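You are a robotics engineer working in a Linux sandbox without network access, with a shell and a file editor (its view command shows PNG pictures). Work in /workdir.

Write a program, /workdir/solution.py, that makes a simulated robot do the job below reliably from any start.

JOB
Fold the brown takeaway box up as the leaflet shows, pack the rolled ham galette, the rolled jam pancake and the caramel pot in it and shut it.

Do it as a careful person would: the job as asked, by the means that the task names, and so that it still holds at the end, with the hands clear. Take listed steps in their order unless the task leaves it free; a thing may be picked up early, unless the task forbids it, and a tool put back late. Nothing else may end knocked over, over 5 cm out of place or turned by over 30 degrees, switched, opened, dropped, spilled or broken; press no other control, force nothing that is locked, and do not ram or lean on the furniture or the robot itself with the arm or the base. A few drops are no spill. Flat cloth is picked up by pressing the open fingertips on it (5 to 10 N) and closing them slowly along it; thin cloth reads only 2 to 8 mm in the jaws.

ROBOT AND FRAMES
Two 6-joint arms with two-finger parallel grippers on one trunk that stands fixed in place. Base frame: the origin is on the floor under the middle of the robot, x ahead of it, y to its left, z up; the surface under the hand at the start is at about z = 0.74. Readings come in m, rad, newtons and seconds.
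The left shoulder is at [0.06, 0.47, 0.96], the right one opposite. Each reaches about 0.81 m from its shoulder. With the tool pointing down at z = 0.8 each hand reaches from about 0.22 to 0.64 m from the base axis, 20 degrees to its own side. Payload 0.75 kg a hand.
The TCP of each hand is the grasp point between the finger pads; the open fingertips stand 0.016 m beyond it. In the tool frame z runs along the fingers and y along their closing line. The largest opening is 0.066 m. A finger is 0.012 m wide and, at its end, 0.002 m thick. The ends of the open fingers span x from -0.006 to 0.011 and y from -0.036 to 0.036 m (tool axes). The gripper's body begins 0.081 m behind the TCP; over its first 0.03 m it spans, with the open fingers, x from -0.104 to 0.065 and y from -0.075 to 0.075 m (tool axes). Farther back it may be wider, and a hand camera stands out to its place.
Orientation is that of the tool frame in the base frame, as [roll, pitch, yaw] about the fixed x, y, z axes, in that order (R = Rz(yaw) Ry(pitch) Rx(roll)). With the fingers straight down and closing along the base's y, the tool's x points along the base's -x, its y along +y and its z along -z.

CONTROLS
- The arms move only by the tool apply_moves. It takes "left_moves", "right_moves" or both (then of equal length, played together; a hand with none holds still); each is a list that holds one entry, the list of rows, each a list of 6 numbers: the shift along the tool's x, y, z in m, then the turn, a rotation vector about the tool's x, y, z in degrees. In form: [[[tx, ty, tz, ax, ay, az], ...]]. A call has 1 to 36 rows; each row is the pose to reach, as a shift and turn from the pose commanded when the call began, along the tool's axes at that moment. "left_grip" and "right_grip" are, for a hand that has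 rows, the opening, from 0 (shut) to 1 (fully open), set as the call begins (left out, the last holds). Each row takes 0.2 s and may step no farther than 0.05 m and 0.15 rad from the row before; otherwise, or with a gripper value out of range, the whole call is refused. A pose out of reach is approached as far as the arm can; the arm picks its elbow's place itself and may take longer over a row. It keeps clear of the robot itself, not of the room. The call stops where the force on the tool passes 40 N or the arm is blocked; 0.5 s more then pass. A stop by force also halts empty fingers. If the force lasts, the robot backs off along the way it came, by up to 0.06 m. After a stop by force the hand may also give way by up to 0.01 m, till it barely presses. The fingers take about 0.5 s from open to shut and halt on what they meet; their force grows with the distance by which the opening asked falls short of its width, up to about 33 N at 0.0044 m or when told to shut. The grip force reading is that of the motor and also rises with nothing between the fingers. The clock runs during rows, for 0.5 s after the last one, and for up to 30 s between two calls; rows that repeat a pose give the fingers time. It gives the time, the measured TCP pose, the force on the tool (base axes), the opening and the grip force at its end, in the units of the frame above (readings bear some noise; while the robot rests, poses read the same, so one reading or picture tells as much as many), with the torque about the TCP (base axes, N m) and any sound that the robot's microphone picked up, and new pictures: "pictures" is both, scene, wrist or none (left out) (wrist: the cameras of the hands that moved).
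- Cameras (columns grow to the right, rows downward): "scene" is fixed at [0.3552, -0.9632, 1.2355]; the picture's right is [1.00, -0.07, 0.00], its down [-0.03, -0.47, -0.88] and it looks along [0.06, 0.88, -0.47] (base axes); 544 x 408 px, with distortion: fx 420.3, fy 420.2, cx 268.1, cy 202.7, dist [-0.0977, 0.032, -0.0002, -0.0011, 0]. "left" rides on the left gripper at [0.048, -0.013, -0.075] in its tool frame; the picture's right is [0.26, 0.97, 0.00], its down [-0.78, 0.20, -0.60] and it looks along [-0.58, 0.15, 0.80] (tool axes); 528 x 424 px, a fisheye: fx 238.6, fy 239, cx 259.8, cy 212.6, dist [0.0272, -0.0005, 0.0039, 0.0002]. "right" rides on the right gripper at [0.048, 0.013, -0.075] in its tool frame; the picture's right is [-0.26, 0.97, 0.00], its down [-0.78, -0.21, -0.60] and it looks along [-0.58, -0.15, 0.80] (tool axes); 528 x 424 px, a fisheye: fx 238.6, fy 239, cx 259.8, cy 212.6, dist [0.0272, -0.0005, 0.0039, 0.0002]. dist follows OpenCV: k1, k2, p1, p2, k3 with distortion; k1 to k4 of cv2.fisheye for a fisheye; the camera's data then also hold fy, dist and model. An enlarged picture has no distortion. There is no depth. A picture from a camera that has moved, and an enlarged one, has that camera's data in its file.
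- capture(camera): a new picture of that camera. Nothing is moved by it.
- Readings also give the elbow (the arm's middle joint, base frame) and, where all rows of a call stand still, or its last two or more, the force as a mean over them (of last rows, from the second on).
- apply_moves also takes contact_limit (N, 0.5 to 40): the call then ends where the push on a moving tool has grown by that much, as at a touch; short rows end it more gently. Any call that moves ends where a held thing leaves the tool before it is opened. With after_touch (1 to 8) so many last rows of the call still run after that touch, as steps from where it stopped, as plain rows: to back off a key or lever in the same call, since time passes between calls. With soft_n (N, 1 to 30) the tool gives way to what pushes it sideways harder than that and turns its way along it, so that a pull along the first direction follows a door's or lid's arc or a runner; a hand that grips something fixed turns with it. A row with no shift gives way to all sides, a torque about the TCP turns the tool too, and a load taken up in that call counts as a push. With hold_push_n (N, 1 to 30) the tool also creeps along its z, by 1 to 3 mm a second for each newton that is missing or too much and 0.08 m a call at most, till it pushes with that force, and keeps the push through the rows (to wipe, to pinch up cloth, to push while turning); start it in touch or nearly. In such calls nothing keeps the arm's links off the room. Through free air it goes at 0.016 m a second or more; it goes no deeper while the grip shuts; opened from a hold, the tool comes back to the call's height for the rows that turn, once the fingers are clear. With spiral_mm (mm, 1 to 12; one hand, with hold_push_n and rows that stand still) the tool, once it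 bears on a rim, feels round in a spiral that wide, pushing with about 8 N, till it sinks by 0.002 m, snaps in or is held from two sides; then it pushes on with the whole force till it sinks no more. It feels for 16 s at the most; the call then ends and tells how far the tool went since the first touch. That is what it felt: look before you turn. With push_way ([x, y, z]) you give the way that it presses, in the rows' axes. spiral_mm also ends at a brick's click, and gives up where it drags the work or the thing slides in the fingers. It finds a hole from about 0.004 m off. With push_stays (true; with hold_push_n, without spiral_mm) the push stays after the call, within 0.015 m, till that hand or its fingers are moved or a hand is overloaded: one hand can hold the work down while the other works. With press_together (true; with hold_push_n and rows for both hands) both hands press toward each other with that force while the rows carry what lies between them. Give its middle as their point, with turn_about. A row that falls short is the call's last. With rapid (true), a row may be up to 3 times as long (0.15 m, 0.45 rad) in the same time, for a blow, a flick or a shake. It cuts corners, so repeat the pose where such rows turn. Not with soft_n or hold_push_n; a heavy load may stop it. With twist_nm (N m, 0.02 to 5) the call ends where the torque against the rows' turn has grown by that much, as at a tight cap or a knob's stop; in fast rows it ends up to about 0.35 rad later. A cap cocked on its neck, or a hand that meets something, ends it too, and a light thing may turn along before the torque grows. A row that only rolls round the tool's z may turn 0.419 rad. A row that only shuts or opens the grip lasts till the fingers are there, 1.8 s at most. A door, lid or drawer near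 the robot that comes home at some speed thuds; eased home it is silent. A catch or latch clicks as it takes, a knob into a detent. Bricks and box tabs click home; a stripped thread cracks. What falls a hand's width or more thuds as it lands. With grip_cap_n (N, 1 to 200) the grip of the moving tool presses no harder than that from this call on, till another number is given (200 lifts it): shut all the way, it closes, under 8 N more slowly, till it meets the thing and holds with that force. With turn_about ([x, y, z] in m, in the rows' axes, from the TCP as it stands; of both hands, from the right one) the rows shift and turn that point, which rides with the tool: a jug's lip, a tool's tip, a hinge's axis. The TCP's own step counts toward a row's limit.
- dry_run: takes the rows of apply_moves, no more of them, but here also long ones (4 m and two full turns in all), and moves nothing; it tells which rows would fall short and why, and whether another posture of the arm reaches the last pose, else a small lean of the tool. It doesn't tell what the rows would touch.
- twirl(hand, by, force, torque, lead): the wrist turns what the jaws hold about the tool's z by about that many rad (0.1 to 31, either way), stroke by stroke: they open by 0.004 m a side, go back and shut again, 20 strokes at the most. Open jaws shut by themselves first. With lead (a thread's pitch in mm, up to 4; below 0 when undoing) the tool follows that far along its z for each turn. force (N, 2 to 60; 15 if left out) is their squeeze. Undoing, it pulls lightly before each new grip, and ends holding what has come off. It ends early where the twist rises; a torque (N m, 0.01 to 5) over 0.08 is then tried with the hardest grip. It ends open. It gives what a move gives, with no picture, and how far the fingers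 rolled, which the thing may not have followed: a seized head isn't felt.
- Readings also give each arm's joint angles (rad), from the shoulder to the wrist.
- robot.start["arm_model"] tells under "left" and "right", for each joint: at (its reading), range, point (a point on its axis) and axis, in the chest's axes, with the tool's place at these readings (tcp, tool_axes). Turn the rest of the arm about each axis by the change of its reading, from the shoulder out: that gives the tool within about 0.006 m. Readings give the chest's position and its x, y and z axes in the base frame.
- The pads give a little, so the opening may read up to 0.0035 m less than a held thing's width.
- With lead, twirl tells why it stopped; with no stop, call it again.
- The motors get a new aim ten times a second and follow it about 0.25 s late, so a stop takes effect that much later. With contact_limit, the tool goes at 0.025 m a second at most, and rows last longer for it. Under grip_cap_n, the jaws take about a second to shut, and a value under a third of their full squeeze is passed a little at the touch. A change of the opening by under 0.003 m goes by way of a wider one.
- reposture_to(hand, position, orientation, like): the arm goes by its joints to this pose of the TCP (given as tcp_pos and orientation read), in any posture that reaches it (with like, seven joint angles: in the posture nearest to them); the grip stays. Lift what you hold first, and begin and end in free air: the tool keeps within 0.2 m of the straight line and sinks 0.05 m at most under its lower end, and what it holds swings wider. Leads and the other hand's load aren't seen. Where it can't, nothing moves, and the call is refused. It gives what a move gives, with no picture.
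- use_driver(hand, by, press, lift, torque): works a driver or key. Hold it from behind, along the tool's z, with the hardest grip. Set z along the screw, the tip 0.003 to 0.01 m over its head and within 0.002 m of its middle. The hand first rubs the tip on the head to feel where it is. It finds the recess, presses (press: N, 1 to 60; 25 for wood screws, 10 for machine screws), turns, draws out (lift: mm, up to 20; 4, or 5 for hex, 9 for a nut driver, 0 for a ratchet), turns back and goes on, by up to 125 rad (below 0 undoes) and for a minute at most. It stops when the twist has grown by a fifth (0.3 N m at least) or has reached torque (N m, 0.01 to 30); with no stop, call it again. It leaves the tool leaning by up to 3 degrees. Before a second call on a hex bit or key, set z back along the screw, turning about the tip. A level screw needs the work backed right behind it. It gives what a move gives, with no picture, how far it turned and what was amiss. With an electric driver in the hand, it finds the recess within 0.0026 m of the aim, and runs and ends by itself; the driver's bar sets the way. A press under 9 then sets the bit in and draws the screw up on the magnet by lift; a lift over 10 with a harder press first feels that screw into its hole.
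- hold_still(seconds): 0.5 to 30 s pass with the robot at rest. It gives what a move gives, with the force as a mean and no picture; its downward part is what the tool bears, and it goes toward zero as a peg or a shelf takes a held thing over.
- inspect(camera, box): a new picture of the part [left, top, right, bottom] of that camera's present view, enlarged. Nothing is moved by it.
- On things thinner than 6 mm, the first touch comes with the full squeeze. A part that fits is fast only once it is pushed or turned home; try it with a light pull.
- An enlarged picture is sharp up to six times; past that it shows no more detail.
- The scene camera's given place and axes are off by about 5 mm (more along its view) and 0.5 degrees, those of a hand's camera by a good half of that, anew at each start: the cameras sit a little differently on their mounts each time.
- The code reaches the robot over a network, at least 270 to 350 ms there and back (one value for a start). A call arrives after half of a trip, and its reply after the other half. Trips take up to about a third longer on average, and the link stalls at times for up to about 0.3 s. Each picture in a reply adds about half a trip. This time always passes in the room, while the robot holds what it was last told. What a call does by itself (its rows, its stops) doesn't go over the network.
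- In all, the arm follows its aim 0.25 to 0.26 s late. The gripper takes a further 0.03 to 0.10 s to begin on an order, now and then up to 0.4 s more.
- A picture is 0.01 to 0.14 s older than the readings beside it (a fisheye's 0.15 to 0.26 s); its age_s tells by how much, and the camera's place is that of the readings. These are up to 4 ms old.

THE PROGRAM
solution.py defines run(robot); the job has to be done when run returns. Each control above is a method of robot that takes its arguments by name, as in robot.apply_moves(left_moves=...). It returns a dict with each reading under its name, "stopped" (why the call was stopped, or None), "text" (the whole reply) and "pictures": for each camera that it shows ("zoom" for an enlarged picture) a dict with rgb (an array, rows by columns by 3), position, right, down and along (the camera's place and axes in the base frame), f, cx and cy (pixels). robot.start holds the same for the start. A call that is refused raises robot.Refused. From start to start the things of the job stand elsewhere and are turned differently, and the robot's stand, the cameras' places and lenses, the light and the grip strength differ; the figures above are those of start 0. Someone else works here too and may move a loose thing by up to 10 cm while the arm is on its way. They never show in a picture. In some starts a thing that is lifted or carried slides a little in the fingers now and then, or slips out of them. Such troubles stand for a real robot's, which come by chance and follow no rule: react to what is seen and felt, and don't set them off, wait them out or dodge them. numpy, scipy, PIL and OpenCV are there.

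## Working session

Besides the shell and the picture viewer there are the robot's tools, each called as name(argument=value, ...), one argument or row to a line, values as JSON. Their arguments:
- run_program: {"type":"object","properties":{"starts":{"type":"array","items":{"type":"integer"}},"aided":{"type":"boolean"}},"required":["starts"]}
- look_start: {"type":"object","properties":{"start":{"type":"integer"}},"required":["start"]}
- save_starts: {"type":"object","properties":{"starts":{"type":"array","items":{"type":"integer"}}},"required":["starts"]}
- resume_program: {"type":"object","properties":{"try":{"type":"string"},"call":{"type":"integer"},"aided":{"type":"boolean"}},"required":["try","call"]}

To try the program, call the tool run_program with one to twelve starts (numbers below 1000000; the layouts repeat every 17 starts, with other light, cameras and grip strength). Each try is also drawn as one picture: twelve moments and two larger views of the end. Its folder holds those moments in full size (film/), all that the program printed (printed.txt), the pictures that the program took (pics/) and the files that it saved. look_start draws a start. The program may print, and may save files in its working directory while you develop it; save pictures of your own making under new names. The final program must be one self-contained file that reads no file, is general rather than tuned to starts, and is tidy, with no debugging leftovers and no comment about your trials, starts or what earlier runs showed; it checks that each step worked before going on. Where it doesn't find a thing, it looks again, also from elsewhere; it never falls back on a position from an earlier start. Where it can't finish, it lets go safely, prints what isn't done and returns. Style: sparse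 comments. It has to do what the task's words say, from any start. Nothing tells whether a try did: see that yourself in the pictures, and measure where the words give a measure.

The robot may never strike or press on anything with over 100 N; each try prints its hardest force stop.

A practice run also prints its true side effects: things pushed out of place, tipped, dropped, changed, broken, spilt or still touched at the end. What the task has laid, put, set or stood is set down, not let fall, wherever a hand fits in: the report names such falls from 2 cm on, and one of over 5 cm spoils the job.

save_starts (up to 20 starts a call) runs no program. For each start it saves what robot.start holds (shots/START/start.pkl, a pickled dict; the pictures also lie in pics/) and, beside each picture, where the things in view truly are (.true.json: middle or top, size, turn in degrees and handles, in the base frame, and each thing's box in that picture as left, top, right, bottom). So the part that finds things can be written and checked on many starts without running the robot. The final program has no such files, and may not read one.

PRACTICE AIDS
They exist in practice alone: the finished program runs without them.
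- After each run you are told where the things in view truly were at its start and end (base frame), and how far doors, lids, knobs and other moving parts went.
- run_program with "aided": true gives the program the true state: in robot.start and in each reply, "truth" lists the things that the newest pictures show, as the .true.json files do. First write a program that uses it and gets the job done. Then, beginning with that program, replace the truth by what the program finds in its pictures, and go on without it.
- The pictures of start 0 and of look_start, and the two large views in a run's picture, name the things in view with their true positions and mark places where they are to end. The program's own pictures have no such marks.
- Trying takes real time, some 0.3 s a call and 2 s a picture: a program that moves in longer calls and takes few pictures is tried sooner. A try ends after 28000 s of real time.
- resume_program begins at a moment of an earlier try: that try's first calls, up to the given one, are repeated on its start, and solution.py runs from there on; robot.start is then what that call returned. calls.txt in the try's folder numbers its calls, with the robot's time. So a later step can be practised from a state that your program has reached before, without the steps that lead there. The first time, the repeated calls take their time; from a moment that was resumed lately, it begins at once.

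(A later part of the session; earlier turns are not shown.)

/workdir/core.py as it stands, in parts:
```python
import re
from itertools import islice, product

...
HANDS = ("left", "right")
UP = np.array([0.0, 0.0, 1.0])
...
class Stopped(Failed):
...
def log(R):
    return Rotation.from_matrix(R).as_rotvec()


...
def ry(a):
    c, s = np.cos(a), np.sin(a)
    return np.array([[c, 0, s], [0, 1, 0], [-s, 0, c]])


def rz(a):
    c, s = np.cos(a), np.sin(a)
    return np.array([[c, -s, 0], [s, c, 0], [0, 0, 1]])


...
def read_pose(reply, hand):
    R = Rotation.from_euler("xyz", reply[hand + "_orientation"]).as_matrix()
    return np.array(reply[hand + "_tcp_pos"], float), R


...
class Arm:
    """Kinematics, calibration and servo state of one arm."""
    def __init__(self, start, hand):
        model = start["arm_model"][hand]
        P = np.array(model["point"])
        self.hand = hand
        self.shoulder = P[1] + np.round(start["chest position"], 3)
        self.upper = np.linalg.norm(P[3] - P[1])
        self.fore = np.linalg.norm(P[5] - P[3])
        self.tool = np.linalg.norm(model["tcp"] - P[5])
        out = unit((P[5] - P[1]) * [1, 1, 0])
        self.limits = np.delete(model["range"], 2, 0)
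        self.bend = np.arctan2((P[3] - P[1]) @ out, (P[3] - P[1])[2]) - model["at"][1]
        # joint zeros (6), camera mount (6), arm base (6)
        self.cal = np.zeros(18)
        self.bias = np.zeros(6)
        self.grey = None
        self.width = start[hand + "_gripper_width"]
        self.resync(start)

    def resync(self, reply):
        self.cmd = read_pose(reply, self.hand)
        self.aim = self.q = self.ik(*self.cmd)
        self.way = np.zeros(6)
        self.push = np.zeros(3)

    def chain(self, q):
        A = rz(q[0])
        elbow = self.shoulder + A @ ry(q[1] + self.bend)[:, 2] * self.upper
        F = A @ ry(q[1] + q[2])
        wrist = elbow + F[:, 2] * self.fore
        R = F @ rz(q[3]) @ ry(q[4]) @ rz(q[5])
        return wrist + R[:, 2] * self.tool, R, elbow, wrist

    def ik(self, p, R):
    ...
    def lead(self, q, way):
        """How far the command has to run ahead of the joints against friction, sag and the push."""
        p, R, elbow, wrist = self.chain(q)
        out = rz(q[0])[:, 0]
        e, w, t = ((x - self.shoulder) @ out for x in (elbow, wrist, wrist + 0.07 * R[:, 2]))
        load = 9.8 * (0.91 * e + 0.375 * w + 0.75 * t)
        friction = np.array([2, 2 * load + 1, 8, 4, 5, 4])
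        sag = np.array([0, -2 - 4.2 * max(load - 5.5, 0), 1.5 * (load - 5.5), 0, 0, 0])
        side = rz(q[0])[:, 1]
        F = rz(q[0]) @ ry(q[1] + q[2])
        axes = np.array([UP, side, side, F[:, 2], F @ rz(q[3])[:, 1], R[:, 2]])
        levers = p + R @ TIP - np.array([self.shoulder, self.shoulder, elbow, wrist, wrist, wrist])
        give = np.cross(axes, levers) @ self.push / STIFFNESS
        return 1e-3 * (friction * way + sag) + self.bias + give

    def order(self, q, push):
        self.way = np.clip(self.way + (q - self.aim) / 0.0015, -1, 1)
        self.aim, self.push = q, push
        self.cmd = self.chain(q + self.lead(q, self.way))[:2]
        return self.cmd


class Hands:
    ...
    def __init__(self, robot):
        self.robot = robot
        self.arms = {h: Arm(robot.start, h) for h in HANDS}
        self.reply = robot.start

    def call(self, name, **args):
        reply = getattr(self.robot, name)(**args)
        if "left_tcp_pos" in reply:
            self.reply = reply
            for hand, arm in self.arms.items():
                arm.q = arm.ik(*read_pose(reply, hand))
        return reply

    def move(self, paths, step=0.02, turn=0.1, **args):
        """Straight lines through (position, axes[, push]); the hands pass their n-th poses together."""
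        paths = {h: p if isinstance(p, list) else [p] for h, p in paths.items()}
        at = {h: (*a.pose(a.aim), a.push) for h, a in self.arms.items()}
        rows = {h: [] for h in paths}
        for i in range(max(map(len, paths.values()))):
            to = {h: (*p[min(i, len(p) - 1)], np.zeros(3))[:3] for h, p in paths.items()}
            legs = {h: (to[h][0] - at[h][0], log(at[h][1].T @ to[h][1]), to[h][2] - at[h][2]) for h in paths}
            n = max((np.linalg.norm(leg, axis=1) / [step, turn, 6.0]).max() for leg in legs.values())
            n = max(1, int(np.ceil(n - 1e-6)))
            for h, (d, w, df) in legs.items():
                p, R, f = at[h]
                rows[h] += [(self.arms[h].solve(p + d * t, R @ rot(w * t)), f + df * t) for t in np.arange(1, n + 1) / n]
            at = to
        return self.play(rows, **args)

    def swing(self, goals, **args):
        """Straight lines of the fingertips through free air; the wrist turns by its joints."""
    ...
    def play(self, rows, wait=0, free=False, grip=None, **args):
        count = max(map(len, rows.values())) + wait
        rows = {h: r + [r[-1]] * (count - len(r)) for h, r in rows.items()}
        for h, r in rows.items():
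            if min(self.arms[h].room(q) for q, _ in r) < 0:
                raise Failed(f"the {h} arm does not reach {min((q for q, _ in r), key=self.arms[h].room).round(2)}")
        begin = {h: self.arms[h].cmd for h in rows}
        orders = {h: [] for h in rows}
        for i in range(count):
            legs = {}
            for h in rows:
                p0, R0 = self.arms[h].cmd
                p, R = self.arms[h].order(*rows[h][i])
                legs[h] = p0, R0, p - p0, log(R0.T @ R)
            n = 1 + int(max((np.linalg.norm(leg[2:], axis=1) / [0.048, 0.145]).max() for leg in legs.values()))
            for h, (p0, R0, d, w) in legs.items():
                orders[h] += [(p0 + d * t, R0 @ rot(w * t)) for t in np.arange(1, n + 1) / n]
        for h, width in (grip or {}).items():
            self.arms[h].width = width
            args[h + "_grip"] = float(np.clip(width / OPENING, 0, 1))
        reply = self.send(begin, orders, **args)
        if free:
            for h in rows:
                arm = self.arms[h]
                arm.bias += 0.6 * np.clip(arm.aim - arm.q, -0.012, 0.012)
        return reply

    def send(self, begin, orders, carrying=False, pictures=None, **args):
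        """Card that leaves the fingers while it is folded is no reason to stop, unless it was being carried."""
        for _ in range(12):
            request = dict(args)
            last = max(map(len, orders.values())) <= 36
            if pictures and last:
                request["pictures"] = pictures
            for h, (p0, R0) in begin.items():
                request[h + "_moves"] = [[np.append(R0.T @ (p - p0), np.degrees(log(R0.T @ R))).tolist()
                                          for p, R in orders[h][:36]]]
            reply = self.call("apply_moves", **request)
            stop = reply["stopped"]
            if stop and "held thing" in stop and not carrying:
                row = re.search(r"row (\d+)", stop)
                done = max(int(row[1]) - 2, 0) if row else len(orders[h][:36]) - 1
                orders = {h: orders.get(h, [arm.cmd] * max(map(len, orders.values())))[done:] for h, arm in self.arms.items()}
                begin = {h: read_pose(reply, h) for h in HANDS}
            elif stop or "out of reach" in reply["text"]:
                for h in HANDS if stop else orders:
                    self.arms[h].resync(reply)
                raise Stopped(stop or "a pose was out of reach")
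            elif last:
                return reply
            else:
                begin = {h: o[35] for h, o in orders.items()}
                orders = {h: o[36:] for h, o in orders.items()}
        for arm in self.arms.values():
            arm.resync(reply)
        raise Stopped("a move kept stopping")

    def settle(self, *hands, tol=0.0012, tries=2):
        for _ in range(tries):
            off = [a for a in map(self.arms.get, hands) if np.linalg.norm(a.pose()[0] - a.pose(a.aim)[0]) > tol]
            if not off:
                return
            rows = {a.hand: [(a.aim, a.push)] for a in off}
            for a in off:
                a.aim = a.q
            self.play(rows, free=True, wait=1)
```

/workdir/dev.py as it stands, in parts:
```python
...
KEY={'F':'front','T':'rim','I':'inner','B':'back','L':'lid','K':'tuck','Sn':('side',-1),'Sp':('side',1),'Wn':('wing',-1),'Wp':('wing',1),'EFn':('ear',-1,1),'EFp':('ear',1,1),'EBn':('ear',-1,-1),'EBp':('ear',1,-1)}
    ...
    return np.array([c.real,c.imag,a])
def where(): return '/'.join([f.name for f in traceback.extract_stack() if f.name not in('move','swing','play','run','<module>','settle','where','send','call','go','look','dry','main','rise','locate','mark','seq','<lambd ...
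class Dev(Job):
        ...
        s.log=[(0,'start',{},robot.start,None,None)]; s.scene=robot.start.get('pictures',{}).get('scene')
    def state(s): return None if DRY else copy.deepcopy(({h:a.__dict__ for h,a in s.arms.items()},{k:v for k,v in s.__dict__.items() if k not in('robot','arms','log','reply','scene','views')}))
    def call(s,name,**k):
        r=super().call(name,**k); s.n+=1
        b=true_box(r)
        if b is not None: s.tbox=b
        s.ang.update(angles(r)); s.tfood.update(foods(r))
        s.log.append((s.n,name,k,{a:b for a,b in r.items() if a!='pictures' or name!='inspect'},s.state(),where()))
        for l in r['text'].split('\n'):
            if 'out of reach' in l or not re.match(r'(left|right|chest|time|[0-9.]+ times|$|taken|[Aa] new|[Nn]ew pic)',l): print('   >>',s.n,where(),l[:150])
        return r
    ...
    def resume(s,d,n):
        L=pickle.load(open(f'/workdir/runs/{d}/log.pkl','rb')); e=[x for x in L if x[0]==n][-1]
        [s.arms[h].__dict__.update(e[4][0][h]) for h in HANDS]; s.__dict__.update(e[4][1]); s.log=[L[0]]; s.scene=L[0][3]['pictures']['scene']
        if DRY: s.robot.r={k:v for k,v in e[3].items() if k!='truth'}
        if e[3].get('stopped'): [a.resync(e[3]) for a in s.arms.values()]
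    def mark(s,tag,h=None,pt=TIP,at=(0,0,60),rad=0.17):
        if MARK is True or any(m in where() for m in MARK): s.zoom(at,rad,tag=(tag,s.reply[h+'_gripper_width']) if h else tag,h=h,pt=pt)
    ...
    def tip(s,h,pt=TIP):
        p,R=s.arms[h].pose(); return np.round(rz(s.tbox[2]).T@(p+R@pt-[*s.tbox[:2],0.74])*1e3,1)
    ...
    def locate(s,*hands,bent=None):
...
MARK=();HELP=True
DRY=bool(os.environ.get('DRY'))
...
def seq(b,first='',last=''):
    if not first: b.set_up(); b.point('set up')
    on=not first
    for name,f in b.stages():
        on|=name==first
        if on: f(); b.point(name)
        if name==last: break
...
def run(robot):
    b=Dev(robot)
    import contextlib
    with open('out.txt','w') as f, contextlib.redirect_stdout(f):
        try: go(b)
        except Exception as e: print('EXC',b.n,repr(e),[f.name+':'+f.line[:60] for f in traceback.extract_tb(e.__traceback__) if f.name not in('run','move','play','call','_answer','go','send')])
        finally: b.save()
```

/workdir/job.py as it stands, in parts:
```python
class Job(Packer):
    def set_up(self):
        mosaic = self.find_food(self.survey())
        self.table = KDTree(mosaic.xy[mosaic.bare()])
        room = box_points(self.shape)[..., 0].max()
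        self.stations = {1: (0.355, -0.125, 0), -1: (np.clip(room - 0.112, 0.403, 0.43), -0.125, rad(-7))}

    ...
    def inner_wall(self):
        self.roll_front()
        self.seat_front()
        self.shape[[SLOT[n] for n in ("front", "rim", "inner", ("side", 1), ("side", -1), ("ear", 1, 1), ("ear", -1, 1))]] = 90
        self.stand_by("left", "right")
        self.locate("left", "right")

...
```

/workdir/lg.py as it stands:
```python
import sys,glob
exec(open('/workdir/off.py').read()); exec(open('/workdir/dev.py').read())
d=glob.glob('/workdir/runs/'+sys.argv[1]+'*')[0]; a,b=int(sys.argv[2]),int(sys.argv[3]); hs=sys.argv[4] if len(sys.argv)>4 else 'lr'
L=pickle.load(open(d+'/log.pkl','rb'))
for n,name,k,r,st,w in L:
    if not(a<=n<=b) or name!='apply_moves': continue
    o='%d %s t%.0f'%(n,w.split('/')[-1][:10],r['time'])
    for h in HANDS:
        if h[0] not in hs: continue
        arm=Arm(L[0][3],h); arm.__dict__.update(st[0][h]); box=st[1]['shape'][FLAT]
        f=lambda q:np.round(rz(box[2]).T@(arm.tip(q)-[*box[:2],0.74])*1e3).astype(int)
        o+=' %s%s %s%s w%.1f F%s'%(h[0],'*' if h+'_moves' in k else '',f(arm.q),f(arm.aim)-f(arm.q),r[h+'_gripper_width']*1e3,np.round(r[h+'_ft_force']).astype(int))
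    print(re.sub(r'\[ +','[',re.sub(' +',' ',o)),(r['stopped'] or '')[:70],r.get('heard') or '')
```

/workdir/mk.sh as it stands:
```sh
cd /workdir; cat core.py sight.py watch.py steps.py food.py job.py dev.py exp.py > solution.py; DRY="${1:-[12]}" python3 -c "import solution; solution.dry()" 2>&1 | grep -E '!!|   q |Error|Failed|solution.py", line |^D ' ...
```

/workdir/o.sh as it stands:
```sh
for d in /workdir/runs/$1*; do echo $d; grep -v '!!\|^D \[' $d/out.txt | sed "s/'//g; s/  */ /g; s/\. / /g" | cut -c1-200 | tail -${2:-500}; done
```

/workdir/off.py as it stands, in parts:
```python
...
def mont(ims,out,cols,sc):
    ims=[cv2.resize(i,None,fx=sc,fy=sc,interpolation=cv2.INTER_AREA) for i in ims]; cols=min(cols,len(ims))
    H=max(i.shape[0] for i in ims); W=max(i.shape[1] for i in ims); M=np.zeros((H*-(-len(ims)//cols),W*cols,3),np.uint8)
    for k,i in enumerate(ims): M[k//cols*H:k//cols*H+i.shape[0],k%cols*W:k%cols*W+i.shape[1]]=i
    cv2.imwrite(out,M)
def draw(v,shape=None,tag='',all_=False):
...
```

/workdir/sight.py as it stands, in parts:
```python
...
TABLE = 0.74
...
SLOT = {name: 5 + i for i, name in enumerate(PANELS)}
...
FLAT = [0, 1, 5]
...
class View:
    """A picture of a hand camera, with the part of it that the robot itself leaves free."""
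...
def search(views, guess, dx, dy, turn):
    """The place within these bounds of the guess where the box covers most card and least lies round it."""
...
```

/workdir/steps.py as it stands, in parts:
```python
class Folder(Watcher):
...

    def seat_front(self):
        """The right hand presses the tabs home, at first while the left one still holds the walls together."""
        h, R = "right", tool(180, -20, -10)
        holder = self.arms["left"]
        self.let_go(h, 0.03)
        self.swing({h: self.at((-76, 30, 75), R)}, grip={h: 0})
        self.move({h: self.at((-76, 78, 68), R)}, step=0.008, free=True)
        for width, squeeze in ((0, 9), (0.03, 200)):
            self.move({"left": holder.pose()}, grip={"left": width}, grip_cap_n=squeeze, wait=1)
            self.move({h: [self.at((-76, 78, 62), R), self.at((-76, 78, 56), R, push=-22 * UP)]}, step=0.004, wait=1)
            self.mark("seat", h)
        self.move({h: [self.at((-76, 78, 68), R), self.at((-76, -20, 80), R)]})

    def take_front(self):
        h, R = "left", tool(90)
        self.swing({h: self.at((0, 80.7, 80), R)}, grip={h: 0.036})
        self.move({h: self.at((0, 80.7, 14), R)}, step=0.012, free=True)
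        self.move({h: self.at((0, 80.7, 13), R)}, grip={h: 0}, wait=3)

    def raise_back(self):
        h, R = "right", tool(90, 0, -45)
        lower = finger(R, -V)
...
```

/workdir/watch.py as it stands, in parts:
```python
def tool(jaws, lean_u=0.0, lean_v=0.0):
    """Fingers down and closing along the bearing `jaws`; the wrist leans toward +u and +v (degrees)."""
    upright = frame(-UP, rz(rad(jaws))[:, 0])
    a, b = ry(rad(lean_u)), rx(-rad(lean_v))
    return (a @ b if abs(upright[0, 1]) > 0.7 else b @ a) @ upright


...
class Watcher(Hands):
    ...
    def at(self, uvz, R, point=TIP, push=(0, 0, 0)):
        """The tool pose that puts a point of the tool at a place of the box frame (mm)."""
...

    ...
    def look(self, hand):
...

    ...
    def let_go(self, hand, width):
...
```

```bash
cd /workdir && sh o.sh 060
```

```text
/workdir/runs/060_start12
free 81.3 (array([-0.4, -0.3, 1.4]), [-2.0, 1.8, 1.3]) (array([ 0.9, 0.6, -2.7]), [8.1, 4.3, -3.1]) None
rp left 82.4 (array([-1.4, 0.2, -2.8]), [2.3, -0.5, 3.6]) (array([ 0.6, 0.7, -2.5]), [8.0, 4.3, -3.8]) None
rp right 83.5 (array([-1.9, 0.5, -4.1]), [-1.2, -1.2, 2.8]) (array([-0.3, -0.6, -4.3]), [6.3, 2.7, 1.5]) None
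rp left 84.5 (array([-1.9, 0.6, -4.3]), [-0.7, 0.6, 2.7]) (array([-0.5, -0.7, -4.4]), [4.1, 2.0, 1.4]) None
rp right 85.6 (array([-2 , 0.7, -4.5]), [0.0, 0.9, 3.2]) (array([-0.6, -0.8, -4.5]), [4.2, 1.5, 0.7]) None
free 478.2 (array([ -6.1, 3.4, -18.6]), [0.3, 0.1, -5.0]) (array([ -5.1, -3.7, -12.2]), [2.7, 2.1, -6.8]) None
press 482.2 (array([ -5.4, 3.1, -17 ]), [1.3, -1.3, -4.2]) (array([-2.8, 0.5, 4.3]), [-14.1, -9.1, 25.5]) None
rp left 483.2 (array([ -4.5, 3 , -16.3]), [-1.6, 1.4, -3.9]) (array([-2.7, 0.6, 4.3]), [-13.3, -8.1, 24.7]) None
rp right 484.2 (array([ -4.3, 2.9, -15.9]), [-0.7, 1.4, -4.0]) (array([-2.6, 0.6, 4.3]), [-9.9, -6.3, 21.3]) None
rp right 485.3 (array([ -4.1, 2.8, -15.6]), [-1.9, 0.6, -2.9]) (array([-2.3, 0.9, 6.3]), [-10.0, -7.5, 25.5]) None
rp right 486.4 (array([ -3.9, 2.7, -15.2]), [-0.7, 0.1, -3.8]) (array([-2 , 1.2, 4.2]), [-10.9, -7.8, 23.6]) None
up 487.9 (array([ -3.7, 2.8, -14.7]), [-1.4, 0.8, -3.3]) (array([ -6.9, -3.4, -13.1]), [-1.6, -0.1, -7.0]) None
```

```bash
cd /workdir && cat > t.py <<'EOF'
exec(open('off.py').read())
L=pickle.load(open('runs/060_start12/log.pkl','rb'))
for h in HANDS:
    D=[]
    for n,name,k,r,st,w in L:
        if name!='apply_moves' or not 18<=n<=140 or h+'_moves' not in k or len(k[h+'_moves'][0])==36: continue
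        a=Arm(L[0][3],h); a.__dict__.update(st[0][h]); q=a.q
        p,R,elbow,wrist=a.chain(q); out=rz(q[0])[:,0]; e,w_,t=((x-a.shoulder)@out for x in (elbow,wrist,wrist+0.07*R[:,2]))
        F=rz(q[0])@ry(q[1]+q[2]); g=np.cross(0.07*R[:,2],-7.35*UP)
        load=[0,9.8*(0.91*e+0.375*w_+0.75*t),9.8*(0.375*(w_-e)+0.75*(t-e)),g@F[:,2],g@(F@rz(q[3])[:,1]),np.cross(-0.02*R[:,0],-7*UP)@R[:,2]]
        D.append([(a.ik(*a.cmd)-q)*1e3,a.way,load,a.lead(a.aim,a.way)*1e3-a.bias*1e3,[len(k[h+'_moves'][0])]*6,np.r_[a.tip(a.aim)-a.tip(),0,0,n]*1e3])
    D=np.array(D); print(h,len(D),'tip err mean',D[:,5,:3].mean(0),'sd',D[:,5,:3].std(0))
    for j in range(6):
        e,w,l,old=D[:,:4,j].T; A=np.c_[w,w*np.abs(l),l,np.ones_like(w)]; c=np.linalg.lstsq(A,e,rcond=None)[0]
        c3=np.linalg.lstsq(A[:,:3],e,rcond=None)[0]
        print(j,'f,f*load,load,1',c.round(1),'res %.1f'%(e-A@c).std(),c3.round(1),'%.1f'%(e-A[:,:3]@c3).std(),'old %.1f %.1f'%((e-old).mean(),(e-old).std()),'load',l.min().round(1),l.max().round(1))
    e,w,l=D[:,:3,1].T
    for lo in np.arange(1,8,1.0):
        m=(l>lo)&(l<=lo+1); print('  ',lo,[(e[m&(w*s>0.9)].mean().round(1),e[m&(w*s>0.9)].std().round(1)) for s in (-1,1) if (m&(w*s>0.9)).any()])
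EOF
python3 t.py
```

```text
left 114 tip err mean [ 3.796 -1.578  7.397] sd [0.888 1.138 2.524]
0 f,f*load,load,1 [ 1.7  0.   0.  -0.3] res 1.2 [1.7 0.  0. ] 1.2 old -0.3 1.3 load 0.0 0.0
1 f,f*load,load,1 [ 4.2  1.4 -2.6  0.2] res 1.8 [ 4.2  1.4 -2.6] 1.8 old -9.9 2.5 load 3.2 8.6
2 f,f*load,load,1 [ 6.7  0.2 -3.1 -0.2] res 2.8 [ 6.7  0.2 -3.2] 2.8 old -9.7 4.3 load 2.2 3.5
3 f,f*load,load,1 [  3.9 -10.3 -15.8   1.4] res 4.6 [  3.9  -9.5 -11.3] 4.6 old 0.9 4.9 load -0.2 0.2
4 f,f*load,load,1 [ 3.   1.7 -5.8  0.4] res 3.3 [ 3.1  1.3 -5. ] 3.3 old 0.1 3.7 load -0.2 0.3
5 f,f*load,load,1 [ 3.  18.7 -1.  -2. ] res 6.1 [ 2.9 16.5 17.3] 6.1 old -2.0 6.1 load -0.1 0.1
   1.0 []
   2.0 []
   3.0 [(-17.6, 0.9), (0.1, 0.7)]
   4.0 [(-22.0, 2.2), (-1.2, 1.9)]
   5.0 [(-25.9, 0.9), (-2.9, 1.6)]
   6.0 [(-29.4, 2.0), (-2.8, 1.1)]
   7.0 [(-35.2, 2.1), (-4.9, 1.8)]
right 114 tip err mean [2.824 1.499 6.998] sd [1.047 1.087 2.543]
0 f,f*load,load,1 [2.3 0.  0.  0.9] res 1.7 [1.9 0.  0. ] 1.8 old 0.8 1.8 load 0.0 0.0
1 f,f*load,load,1 [ 4.1  1.5 -2.5 -3. ] res 2.1 [ 4.2  1.5 -3. ] 2.2 old -11.9 2.7 load 2.9 8.8
2 f,f*load,load,1 [ 7.7 -0.2 -2.5  1. ] res 3.1 [ 8.1 -0.3 -2.2] 3.1 old -5.9 4.2 load 1.5 3.5
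3 f,f*load,load,1 [  2.2  11.2 -16.3   0.7] res 5.5 [  2.4   9.5 -16.2] 5.5 old 0.5 5.8 load -0.2 0.2
4 f,f*load,load,1 [ 2.6  5.8 -1.6 -0.4] res 3.3 [ 2.5  6.2 -2.2] 3.3 old -0.5 3.8 load -0.3 0.3
5 f,f*load,load,1 [  3.7  -9.1 -17.2   0.3] res 6.0 [  3.7 -10.1 -19.5] 6.0 old 0.5 6.0 load -0.1 0.1
   1.0 []
   2.0 [(-17.8, 1.2)]
   3.0 [(-21.2, 2.1), (-3.0, 2.4)]
   4.0 [(-25.7, 2.0), (-3.9, 2.0)]
   5.0 [(-28.8, 1.5), (-4.1, 2.1)]
   6.0 [(-33.5, 1.0), (-5.1, 0.4)]
   7.0 [(-36.3, 2.1), (-5.3, 1.3)]
```

```bash
cd /workdir && mkdir -p bak/c5 && cp core.py sight.py watch.py steps.py food.py job.py dev.py bak/c5/ && python3 - <<'EOF'
s=open('core.py').read()
s=s.replace('''        self.resync(start)

    def resync(self, reply):
        self.cmd = read_pose(reply, self.hand)
        self.aim = self.q = self.ik(*self.cmd)
        self.way = np.zeros(6)
        self.push = np.zeros(3)
''','''        self.q = self.ik(*read_pose(start, hand))
        self.stay()

    def stay(self):
        self.aim, self.way = self.q, np.zeros(6)
        self.order(self.q, np.zeros(3))
''')
s=s.replace('''        load = 9.8 * (0.91 * e + 0.375 * w + 0.75 * t)
        friction = np.array([2, 2 * load + 1, 8, 4, 5, 4])
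        sag = np.array([0, -2 - 4.2 * max(load - 5.5, 0), 1.5 * (load - 5.5), 0, 0, 0])
''','''        load = 9.8 * np.array([0, 0.91 * e + 0.375 * w + 0.75 * t, 0.375 * (w - e) + 0.75 * (t - e), 0, 0, 0])
        friction = np.array([2, 4.2 + 1.45 * load[1], 7.3, 3.5, 3.5, 3.5])
''').replace("(friction * way + sag)","(friction * way - 2.8 * load)")
s=s.replace('''        self.reply = robot.start

''','''        self.reply = robot.start
        self.clicks = 0

''',1)
s=s.replace('''            self.reply = reply
            for hand, arm''','''            self.reply = reply
            self.clicks += reply["text"].count("click")
            for hand, arm''')
s=s.replace('''    def move(self, paths''','''    def anchor(self):
        """Rows are relative to the robot's last command; at the start and after a stop this makes that command known."""
        for hand, arm in self.arms.items():
            angles = Rotation.from_matrix(arm.cmd[1]).as_euler("xyz")
            try:
                for _ in range(3):
                    if not self.call("reposture_to", hand=hand, position=arm.cmd[0].tolist(), orientation=angles.tolist(),
                                     like=self.reply[hand + "_joint angles"])["stopped"]:
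                        break
            except self.robot.Refused:
                arm.cmd = read_pose(self.reply, hand)

    def move(self, paths''',1)
a=s.index("    def send("); b=s.index("    def settle(")
s=s[:a]+'''    def send(self, begin, orders, carrying=False, pictures=None, **args):
        """Card that leaves the fingers while it is folded is no reason to stop, unless it was being carried."""
        for calls in count():
            request = dict(args)
            left = max(map(len, orders.values()))
            if pictures and left <= 36:
                request["pictures"] = pictures
            for h, (p0, R0) in begin.items():
                request[h + "_moves"] = [[np.append(R0.T @ (p - p0), np.degrees(log(R0.T @ R))).tolist()
                                          for p, R in orders[h][:36]]]
            reply = self.call("apply_moves", **request)
            stop, done = reply["stopped"], min(left, 36)
            if "out of reach" in reply["text"] or stop and ("held thing" not in stop or carrying or calls > 12):
                for h in orders:
                    self.arms[h].stay()
                self.anchor()
                raise Stopped(stop or "a pose was out of reach")
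            if stop and (row := re.search(r"row (\\d+)", stop)):
                done = max(int(row[1]) - 1, 1)
            for h in orders:
                self.arms[h].cmd = orders[h][done - 1]
            if stop:
                self.anchor()
                done -= 1
            if done == left:
                return reply
            begin = {h: self.arms[h].cmd for h in orders}
            orders = {h: rows[done:] for h, rows in orders.items()}

'''+s[b:]
s=s.replace("import islice, product","import count, islice, product")
s=s.replace('''        count = max(map(len, rows.values())) + wait
        rows = {h: r + [r[-1]] * (count - len(r)) for h, r in rows.items()}''','''        length = max(map(len, rows.values())) + wait
        rows = {h: r + [r[-1]] * (length - len(r)) for h, r in rows.items()}''').replace("for i in range(count):","for i in range(length):")
open('core.py','w').write(s)

s=open('job.py').read()
s=s.replace('''    def set_up(self):
''','''    def set_up(self):
        self.anchor()
''')
s=s.replace('''        self.seat_front()
        self.shape[[SLOT[n] for n in ("front", "rim", "inner", ("side", 1), ("side", -1), ("ear", 1, 1), ("ear", -1, 1))]] = 90
''','''        self.shape[[SLOT[n] for n in ("front", "rim", "inner", ("side", 1), ("side", -1), ("ear", 1, 1), ("ear", -1, 1))]] = 90
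        self.seat_front()
''')
open('job.py','w').write(s)

s=open('steps.py').read()
a=s.index("    def seat_front"); b=s.index("    def take_front")
s=s[:a]+'''    def seat_front(self):
        """The right hand presses the tabs home, at first while the left one still holds the walls together."""
        h, R = "right", tool(180, -20, -10)
        pose = lambda v, z, force=0: self.at((-76, v, z), R, push=-force * UP)
        hold = (*self.arms["left"].pose(), -6 * UP)
        self.move({"left": hold}, grip_cap_n=10)
        self.let_go(h, 0.03)
        self.swing({h: pose(30, 75)}, grip={h: 0}, wait=1)
        for _ in range(3):
            self.locate(*HANDS)
            self.move({h: pose(80, 68)}, step=0.008, free=True)
            self.move({h: [pose(80, 62), pose(80, 57, 22)]}, step=0.004, wait=1)
            self.mark("seat", h)
            if self.arms[h].tip()[2] > TABLE + 0.051:
                break
            self.move({h: [pose(70, 68), pose(30, 75)]}, wait=1)
        self.move({"left": hold[:2]}, grip={"left": 0.03}, grip_cap_n=200, wait=2)
        self.mark("seated", h)
        self.move({h: [pose(80, 68), pose(-20, 80)]})

'''+s[b:]
open('steps.py','w').write(s)

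s=open('dev.py').read()
s=s.replace("        if e[3].get('stopped'): [a.resync(e[3]) for a in s.arms.values()]\n","        s.anchor()\n")
s=s.replace("'<lambda>','<listcomp>'","'<lambda>','<listcomp>','anchor','_run_code','_run_module_as_main'")
s=s.replace("        r=super().call(name,**k); s.n+=1\n","        try: r=super().call(name,**k); s.n+=1\n        except Exception as e: print('REFUSED',s.n,name,repr(e)[:200]); raise\n")
s=s.replace("print('   >>',s.n,where(),l[:150])","print('   >>',s.n,where().split('/')[-1],'held' if 'held thing' in l else l[:100])")
open('dev.py','w').write(s)
EOF
cat > exp.py <<'EOF'
HELP=False;MARK=('roll_front','seat_front')
def go(b): seq(b)
EOF
sh mk.sh
```

```text
D start 12
D carry galette [539. 119.  26.] -> [520. 210. 270.] lean 7 off 0 cpu 1
D carry pot [336. 225. 149.] -> [340. 240. 149.] lean 0 off 0 cpu 1
  !! 108 front_wall/raise_front {'ltable': 11}
  !! 121 inner_wall/roll_front {'rplat': 11}
  !! 128 seat_front/let_go {'rplat': 11}
D carry galette [520. 210. 270.] -> [416. -36. 450.] lean 24 off -2 cpu 2
D carry pancake [425. 163. -98.] -> [314. -36.  90.] lean 7 off 0 cpu 3
D carry pot [340. 240. 149.] -> [365. -30. 464.] lean 7 off 0 cpu 3
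D time 761
```

run_program(
  starts=[12],
  aided=true,
)

```text
start 12: the program did not end by itself; ended at 774 s after 322 calls; force stops 1, the hardest at 40 N; side effects: crepe box lid is still touched; picture: runs/061_start12/film.png
truly, at the start (base frame, m): brown takeaway box middle [0.4, -0.122, 0.741], turned 179.0 degrees; rolled ham galette middle [0.539, 0.119, 0.752], turned 26.0 degrees; brown takeaway box inside top [0.4, -0.124, 0.743], turned 179.0 degrees; rolled jam pancake middle [0.425, 0.163, 0.752], turned -98.0 degrees; caramel pot middle [0.336, 0.225, 0.749], turned 149.0 degrees; brown takeaway box inner wall middle [0.402, 0.048, 0.741], turned to -0.0 degrees (shut 90.0, open 0.0); brown takeaway box wall top middle [0.402, 0.019, 0.741], turned to -0.0 degrees (shut 90.0, open 0.0); brown takeaway box front wall middle [0.401, -0.011, 0.741], turned to -0.0 degrees (shut 90.0, open 0.0); brown takeaway box right front ear middle [0.281, -0.01, 0.741], turned to -0.0 degrees (shut 90.0, open 0.0); brown takeaway box right side middle [0.279, -0.12, 0.741], turned to 0.0 degrees (shut 90.0, open 0.0); brown takeaway box left front ear middle [0.522, -0.014, 0.741], turned to -0.0 degrees (shut 90.0, open 0.0); brown takeaway box right back ear middle [0.278, -0.23, 0.741], turned to 0.0 degrees (shut 90.0, open 0.0); brown takeaway box back wall middle [0.398, -0.233, 0.741], turned to -0.0 degrees (shut 90.0, open 0.0); brown takeaway box right lid wing middle [0.287, -0.34, 0.741], turned to 0.0 degrees (shut 90.0, open 0.0); brown takeaway box left side middle [0.52, -0.124, 0.741], turned to 0.0 degrees (shut 90.0, open 0.0); brown takeaway box lid middle [0.397, -0.338, 0.741], turned to 0.0 degrees (shut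 90.0, open 0.0)
truly, at the end (base frame, m): brown takeaway box middle [0.385, -0.032, 0.741], turned 179.0 degrees; rolled ham galette middle [0.446, -0.038, 0.755], turned 83.0 degrees; brown takeaway box inside top [0.385, -0.034, 0.743], turned 179.0 degrees; rolled jam pancake middle [0.323, -0.04, 0.755], turned -92.0 degrees; caramel pot middle [0.385, -0.033, 0.752], turned 148.0 degrees; brown takeaway box wall top middle [0.387, 0.049, 0.795], turned to 80.8 degrees (shut 90.0, open 0.0); brown takeaway box front wall middle [0.387, 0.052, 0.768], turned to 89.5 degrees (shut 90.0, open 0.0); brown takeaway box inner wall middle [0.387, 0.045, 0.769], turned to 98.3 degrees (shut 90.0, open 0.0); brown takeaway box lid middle [0.384, -0.048, 0.835], turned to 58.9 degrees (shut 90.0, open 0.0); brown takeaway box lid flap middle [0.387, 0.041, 0.869], turned to 46.7 degrees (shut 90.0, open 0.0); brown takeaway box back wall middle [0.383, -0.116, 0.768], turned to 90.5 degrees (shut 90.0, open 0.0); brown takeaway box left front ear middle [0.452, 0.047, 0.769], turned to 89.6 degrees (shut 90.0, open 0.0); brown takeaway box right back ear middle [0.318, -0.111, 0.769], turned to 90.0 degrees (shut 90.0, open 0.0); brown takeaway box left back ear middle [0.448, -0.115, 0.769], turned to 90.0 degrees (shut 90.0, open 0.0); brown takeaway box right lid wing middle [0.296, -0.032, 0.819], turned to 92.2 degrees (shut 90.0, open 0.0); brown takeaway box left lid wing middle [0.492, -0.043, 0.828], turned to 27.2 degrees (shut 90.0, open 0.0)
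truly, parts that move: brown takeaway box inner wall turns from 90 (shut) to 0 (open) degrees: -0 at the start, -0 to 110.6 on the way, 98.3 at the end; brown takeaway box wall top turns from 90 (shut) to 0 (open) degrees: -0 at the start, -0 to 84.9 on the way, 80.8 at the end; brown takeaway box front wall turns from 90 (shut) to 0 (open) degrees: -0 at the start, -0 to 91.2 on the way, 89.5 at the end; brown takeaway box right front ear turns from 90 (shut) to 0 (open) degrees: -0 at the start, -0 to 148.7 on the way, 89.6 at the end; brown takeaway box right side turns from 90 (shut) to 0 (open) degrees: 0 at the start, 0 to 133.6 on the way, 88.9 at the end; brown takeaway box left front ear turns from 90 (shut) to 0 (open) degrees: -0 at the start, -2.1 to 128.1 on the way, 89.6 at the end; brown takeaway box right back ear turns from 90 (shut) to 0 (open) degrees: 0 at the start, -1.6 to 162 on the way, 90 at the end; brown takeaway box back wall turns from 90 (shut) to 0 (open) degrees: -0 at the start, -0.8 to 90.5 on the way, 90.5 at the end
```

```bash
cd /workdir && sh o.sh 061
```

```text
/workdir/runs/061_start12
```

```bash
cd /workdir/runs/061_start12 && ls -la . | head -30; cat printed.txt | tail; tail -5 calls.txt | cut -c1-250; ls pics | wc -l
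```

```text
total 1101636
drwxr-xr-x  4 agent agent       4096 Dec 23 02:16 .
drwxr-xr-x 66 agent agent       4096 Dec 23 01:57 ..
-rw-r--r--  1 agent agent       7360 Jan  1  1970 calls.txt
drwxr-xr-x  2 agent agent       4096 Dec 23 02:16 film
-rw-r--r--  1 agent agent    1332717 Jan  1  1970 film.png
-rw-r--r--  1 agent agent 1123860077 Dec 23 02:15 log.pkl
-rw-r--r--  1 agent agent          0 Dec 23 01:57 out.txt
drwxr-xr-x  2 agent agent       4096 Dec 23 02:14 pics
-rw-r--r--  1 agent agent          0 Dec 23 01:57 printed.txt
-rw-r--r--  1 agent agent      76331 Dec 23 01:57 solution.py
-rw-r--r--  1 agent agent     305014 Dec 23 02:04 z139.png
-rw-r--r--  1 agent agent     302921 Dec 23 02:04 z141.png
-rw-r--r--  1 agent agent     303776 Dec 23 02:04 z144.png
-rw-r--r--  1 agent agent     306268 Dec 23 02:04 z146.png
-rw-r--r--  1 agent agent     307877 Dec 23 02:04 z148.png
-rw-r--r--  1 agent agent     308099 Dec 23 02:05 z150.png
-rw-r--r--  1 agent agent     306905 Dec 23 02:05 z152.png
-rw-r--r--  1 agent agent     307295 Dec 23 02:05 z161.png
-rw-r--r--  1 agent agent     307164 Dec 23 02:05 z163.png
318 767.9 s apply_moves
319 769.6 s apply_moves
320 771.4 s apply_moves
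321 773.0 s reposture_to
322 774.1 s reposture_to
166
```

View /workdir/runs/061_start12/film.png

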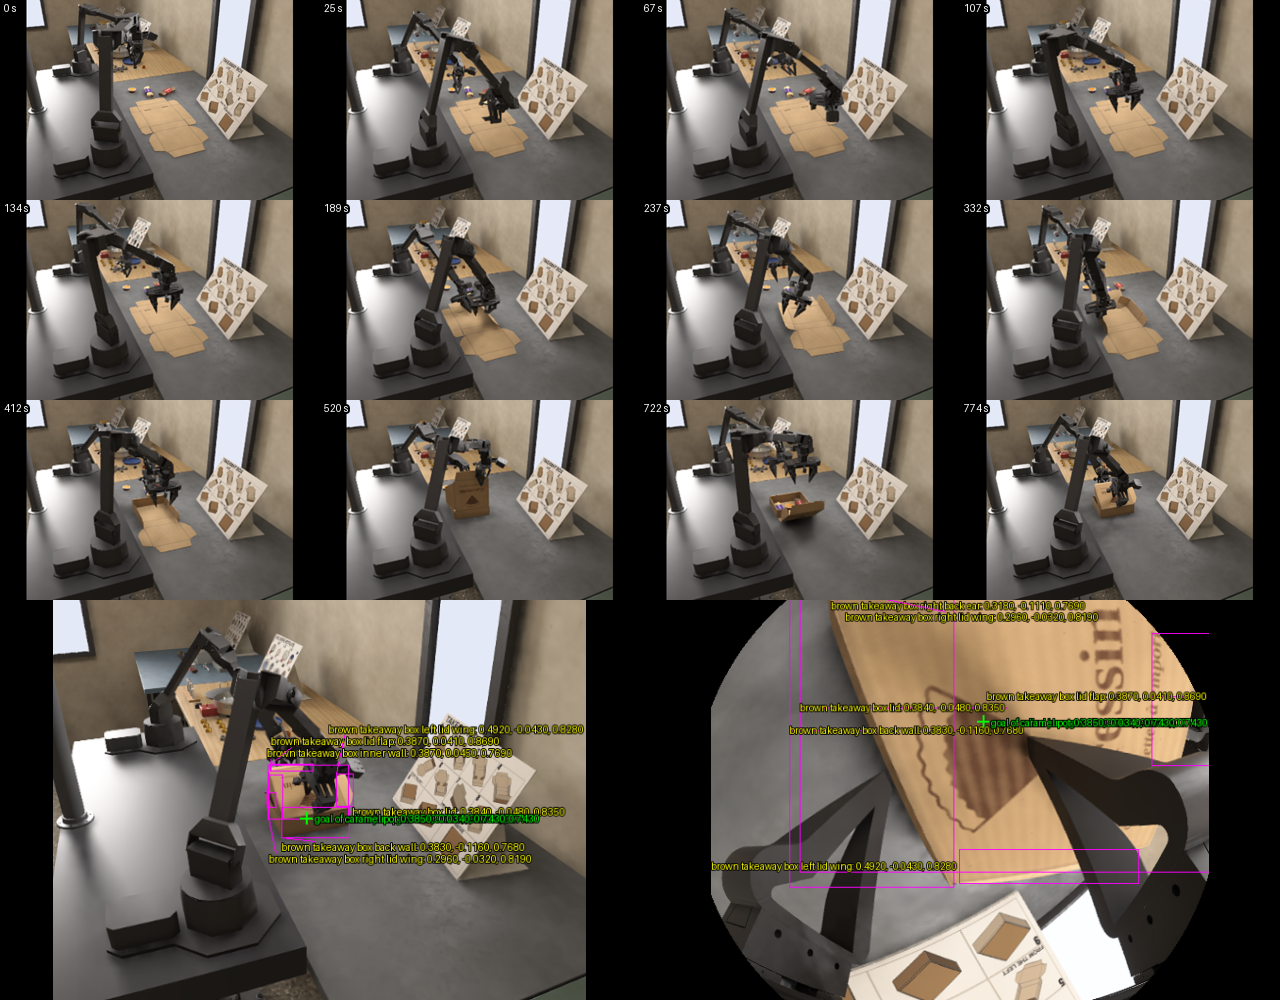

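```bash
cd /workdir && df -h . | tail -1; free -g | head -2; du -sh runs; python3 - <<'EOF'
s=open('dev.py').read()
s=s.replace("""def state(s): return None if DRY else copy.deepcopy(({h:a.__dict__ for h,a in s.arms.items()},{k:v for k,v in s.__dict__.items() if k not in('robot','arms','log','reply','scene','views')}))""",
"""def state(s):
        if DRY: return
        x=copy.deepcopy(({h:a.__dict__ for h,a in s.arms.items()},{k:v for k,v in s.__dict__.items() if k not in('robot','arms','log','reply','scene','views','table')}))
        x[1]['table']=s.__dict__.get('table'); return x""")
s=s.replace("open('out.txt','w')","open('out.txt','w',buffering=1)")
open('dev.py','w').write(s)
EOF
cat > t.py <<'EOF'
import pickle,sys
class K:
    first=None
    def __setstate__(s,st):
        if K.first is None: K.first=st
        else:
            ids={id(x) for x in st}|{id(st)}
class Memo(dict):
    def __setitem__(s,k,v):
        dict.__setitem__(s,k,v)
class Un(pickle._Unpickler):
    def find_class(s,m,n): return K if n=='KDTree' else super().find_class(m,n)
u=Un(open('runs/061_start12/log.pkl','rb'))
try: L=u.load()
except Exception as e:
    print(repr(e)); st=u.metastack+[u.stack]; L=[x for s in st for x in s if isinstance(x,tuple) and len(x)==6 and isinstance(x[1],str)]
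print(len(L),L[-1][:2])
from scipy.spatial import KDTree
T=KDTree.__new__(KDTree); T.__setstate__(K.first)
for e in L:
    if e[4] and 'table' in e[4][1]: e[4][1]['table']=T
pickle.dump(L,open('/tmp/log.pkl','wb'))
EOF
python3 t.py; ls -la /tmp/log.pkl; ls -laS runs/*/log.pkl | head -8
```

```text
/dev/vda        252G  6.2G   75G   8% /
               total        used        free      shared  buff/cache   available
Mem:               3           0           3           0           0           3
4.8G	runs
EOFError()
243 (218, 'apply_moves')
-rw-r--r-- 1 agent agent 42971837 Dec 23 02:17 /tmp/log.pkl
-rw-r--r-- 1 agent agent 1123860077 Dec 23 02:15 runs/061_start12/log.pkl
-rw-r--r-- 1 agent agent  847589570 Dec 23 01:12 runs/054_start12/log.pkl
-rw-r--r-- 1 agent agent  790305839 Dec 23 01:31 runs/056_start12/log.pkl
-rw-r--r-- 1 agent agent  669517951 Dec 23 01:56 runs/060_start12/log.pkl
-rw-r--r-- 1 agent agent  194684177 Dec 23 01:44 runs/058_start12/log.pkl
-rw-r--r-- 1 agent agent  142002657 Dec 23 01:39 runs/057_start12/log.pkl
-rw-r--r-- 1 agent agent  109335324 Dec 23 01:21 runs/055_start12/log.pkl
-rw-r--r-- 1 agent agent   42752539 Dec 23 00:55 runs/053_start6/log.pkl
```

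```bash
cd /workdir && cp /tmp/log.pkl runs/061_start12/log.pkl; cat > t.py <<'EOF'
import pickle,glob
for n in ('054','056','058'):
    f=glob.glob(f'runs/{n}*/log.pkl')[0]; L=pickle.load(open(f,'rb')); T=None
    for e in L:
        if e[4] and 'table' in e[4][1]:
            T=T or e[4][1]['table']; e[4][1]['table']=T
    pickle.dump(L,open(f,'wb')); del L
EOF
python3 t.py; rm runs/060*/log.pkl runs/057*/log.pkl runs/055*/log.pkl; cat > t.py <<'EOF'
exec(open('/workdir/off.py').read()); exec(open('/workdir/dev.py').read())
L=pickle.load(open('runs/061_start12/log.pkl','rb')); shown={}
for n,name,k,r,st,w in L:
    if name=='locate':
        sh=st[1]['shape']; e=rz(-k['tbox'][2])@(sh[FLAT]-k['tbox'])*[1e3,1e3,57.3]; ch={a:b for a,b in k['ang'].items() if abs(b-shown.get(a,0))>2}; shown.update(ch)
        print(n,w.split('/')[-1],ch,(k['tbox']*[1e3,1e3,57.3]).round(),e.round(1),{a:round(sh[SLOT[KEY[a]]]) for a,b in k['ang'].items() if abs(sh[SLOT[KEY[a]]]-b)>8})
    elif name=='point': print('@',n,w)
    elif r.get('stopped') or 'heard' in r['text']: print(n,(r['stopped'] or '')[:60],re.findall('heard.*',r['text']))
EOF
python3 t.py | sed "s/'//g; s/  */ /g"; python3 lg.py 061 151 165
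```

```text
@ 14 set up
@ 42 room
44 pinch_ear {} [ 400. -122. -1.] [ 0.6 1.3 -0.2] {}
50 sides {} [ 357. -125. -1.] [ 0.5 -0. 0.1] {}
61 sides {Sp: 24} [ 354. -127. 0.] [ 0.3 -0.5 -0.1] {}
72 sides {Sp: 70} [ 351. -126. -1.] [ 0.6 -0.1 0.3] {}
81 pinch_ear {} [ 429. -123. -7.] [-0.5 -0.1 0.5] {Sp: 79}
95 sides {Sn: 23} [ 434. -122. -8.] [0.4 0.2 0. ] {}
106 sides {Sn: 68} [ 431. -118. -8.] [0.7 0.1 0.3] {}
@ 111 sides
112 front_ears {Sn: 89} [ 368. -123. -0.] [ 0.8 -0.3 0.1] {}
123 front_ears {EFn: 76, EFp: 65, Sp: 64} [ 367. -124. -0.] [ 0.6 -0.2 0.1] {EFp: 76}
@ 123 front ears
135 front_wall {F: 39, EFn: 88, Sn: 92} [367. -70. -1.] [ 0.6 -0.5 0.2] {EFp: 76}
@ 135 front wall
158 seat_front {I: 111, T: 70, F: 90, Sn: 88, EFp: 90, Sp: 88} [370. -73. -3.] [-0.9 -1.1 0.1] {I: 90, T: 90}
162 [heard: click, click]
169 inner_wall {I: 95, T: 85} [369. -73. -2.] [-0.1 -0.1 0.1] {}
@ 169 inner wall
176 hold_at {} [365. -31. -0.] [-0.3 -0.7 0.4] {}
188 back_ears {EBn: 84, EBp: 84} [365. -31. -0.] [-0.3 -1. 0.5] {}
@ 188 back ears
199 back_wall {} [367. -28. 0.] [-2.5 0.9 0.4] {EBn: 72, B: 60, EBp: 72}
@ 199 back wall
203 hold_at {} [369. -32. -0.] [-6.2 3.5 0.6] {EBn: 60, B: 70, EBp: 60}
151 roll_front t374 l* [8 76 11][7 4 1] w8.4 F[11 -17 -4] r [-91 0 10][-3 0 -6] w1.9 F[0 0 11]  
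153 seat_front t377 l* [8 76 11][0 0 0] w8.9 F[12 -15 -1] r [-91 0 10][-3 0 -6] w1.9 F[2 1 11]  
154 let_go t378 l [8 77 11][0 -1 0] w8.9 F[11 -14 -1] r* [-94 -2 6][0 2 -2] w30.0 F[2 2 -3]  
155 let_go t380 l [8 77 11][0 -1 0] w8.9 F[10 -12 -2] r* [-95 0 75][1 0 0] w30.0 F[-1 0 -7]  
156 seat_front t386 l [7 77 11][1 -1 0] w8.9 F[6 -8 -1] r* [-75 30 75][-1 0 0] w0.0 F[-3 -11 2]  
159 seat_front t389 l [3 81 11][2 -1 0] w8.9 F[5 -7 -1] r* [-76 79 68][0 1 0] w0.0 F[-4 -11 2]  
160 seat_front t391 l [3 81 10][2 -1 1] w8.9 F[3 -5 -2] r* [-77 78 55][1 2 2] w0.0 F[-3 -6 27]  
162 seat_front t393 l* [3 81 11][2 -1 0] w29.7 F[-2 3 -5] r [-77 78 54][1 2 3] w0.0 F[-2 -5 26]  click, click
164 seat_front t397 l [3 80 13][2 0 -2] w29.7 F[-1 2 -4] r* [-75 -19 81][-1 -1 -1] w0.0 F[4 9 -4]  
165 stand_by t399 l* [4 80 76][1 0 -1] w29.7 F[0 0 -7] r [-76 -20 81][0 0 -1] w0.0 F[4 9 -4]  
```

```bash
cd /workdir && cat > lv.py <<'EOF'
# lv.py RUN n1,n2.. [refit]: draws the views of these locate calls
exec(open('/workdir/off.py').read()); exec(open('/workdir/dev.py').read())
def load(run): return pickle.load(open(glob.glob('/workdir/runs/'+run+'*')[0]+'/log.pkl','rb'))
def setup(L,n,kind='locate'):
    i=[i for i,e in enumerate(L) if e[0]==n and e[1]==kind][0]; e=L[i]
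    class R: start=L[0][3]
    b=Job(R); [b.arms[h].__dict__.update(copy.deepcopy(e[4][0][h])) for h in HANDS]; b.__dict__.update({k:copy.copy(v) for k,v in e[4][1].items() if k!='table'}); b.reply=e[3]
    pics={}
    for x in L[i-3:i]: pics.update(x[3].get('pictures') or {})
    b.look=lambda h: View(dict(b.reply,pictures=pics),h,b.arms)
    return b,e[2]
if __name__=='__main__':
    L=load(sys.argv[1]); ims=[]
    for n in eval(sys.argv[2]+','):
        b,k=setup(L,n); print(n,{a:(round(b.shape[SLOT[KEY[a]]]),t) for a,t in k['ang'].items() if abs(b.shape[SLOT[KEY[a]]]-t)>4})
        ims+=[draw(b.look(h),b.shape,f'{n} {h}',True) for h in k['hands']]
    mont(ims,'/tmp/m.png',2 if len(ims)<5 else 3,1 if len(ims)<5 else 0.8)
EOF
python3 lv.py 061 188,199
```

```text
188 {'I': (90, 96), 'T': (90, 85)}
199 {'I': (90, 96), 'T': (90, 84), 'EFp': (85, 90), 'EBn': (72, 84), 'B': (60, 0), 'EBp': (72, 84)}
```

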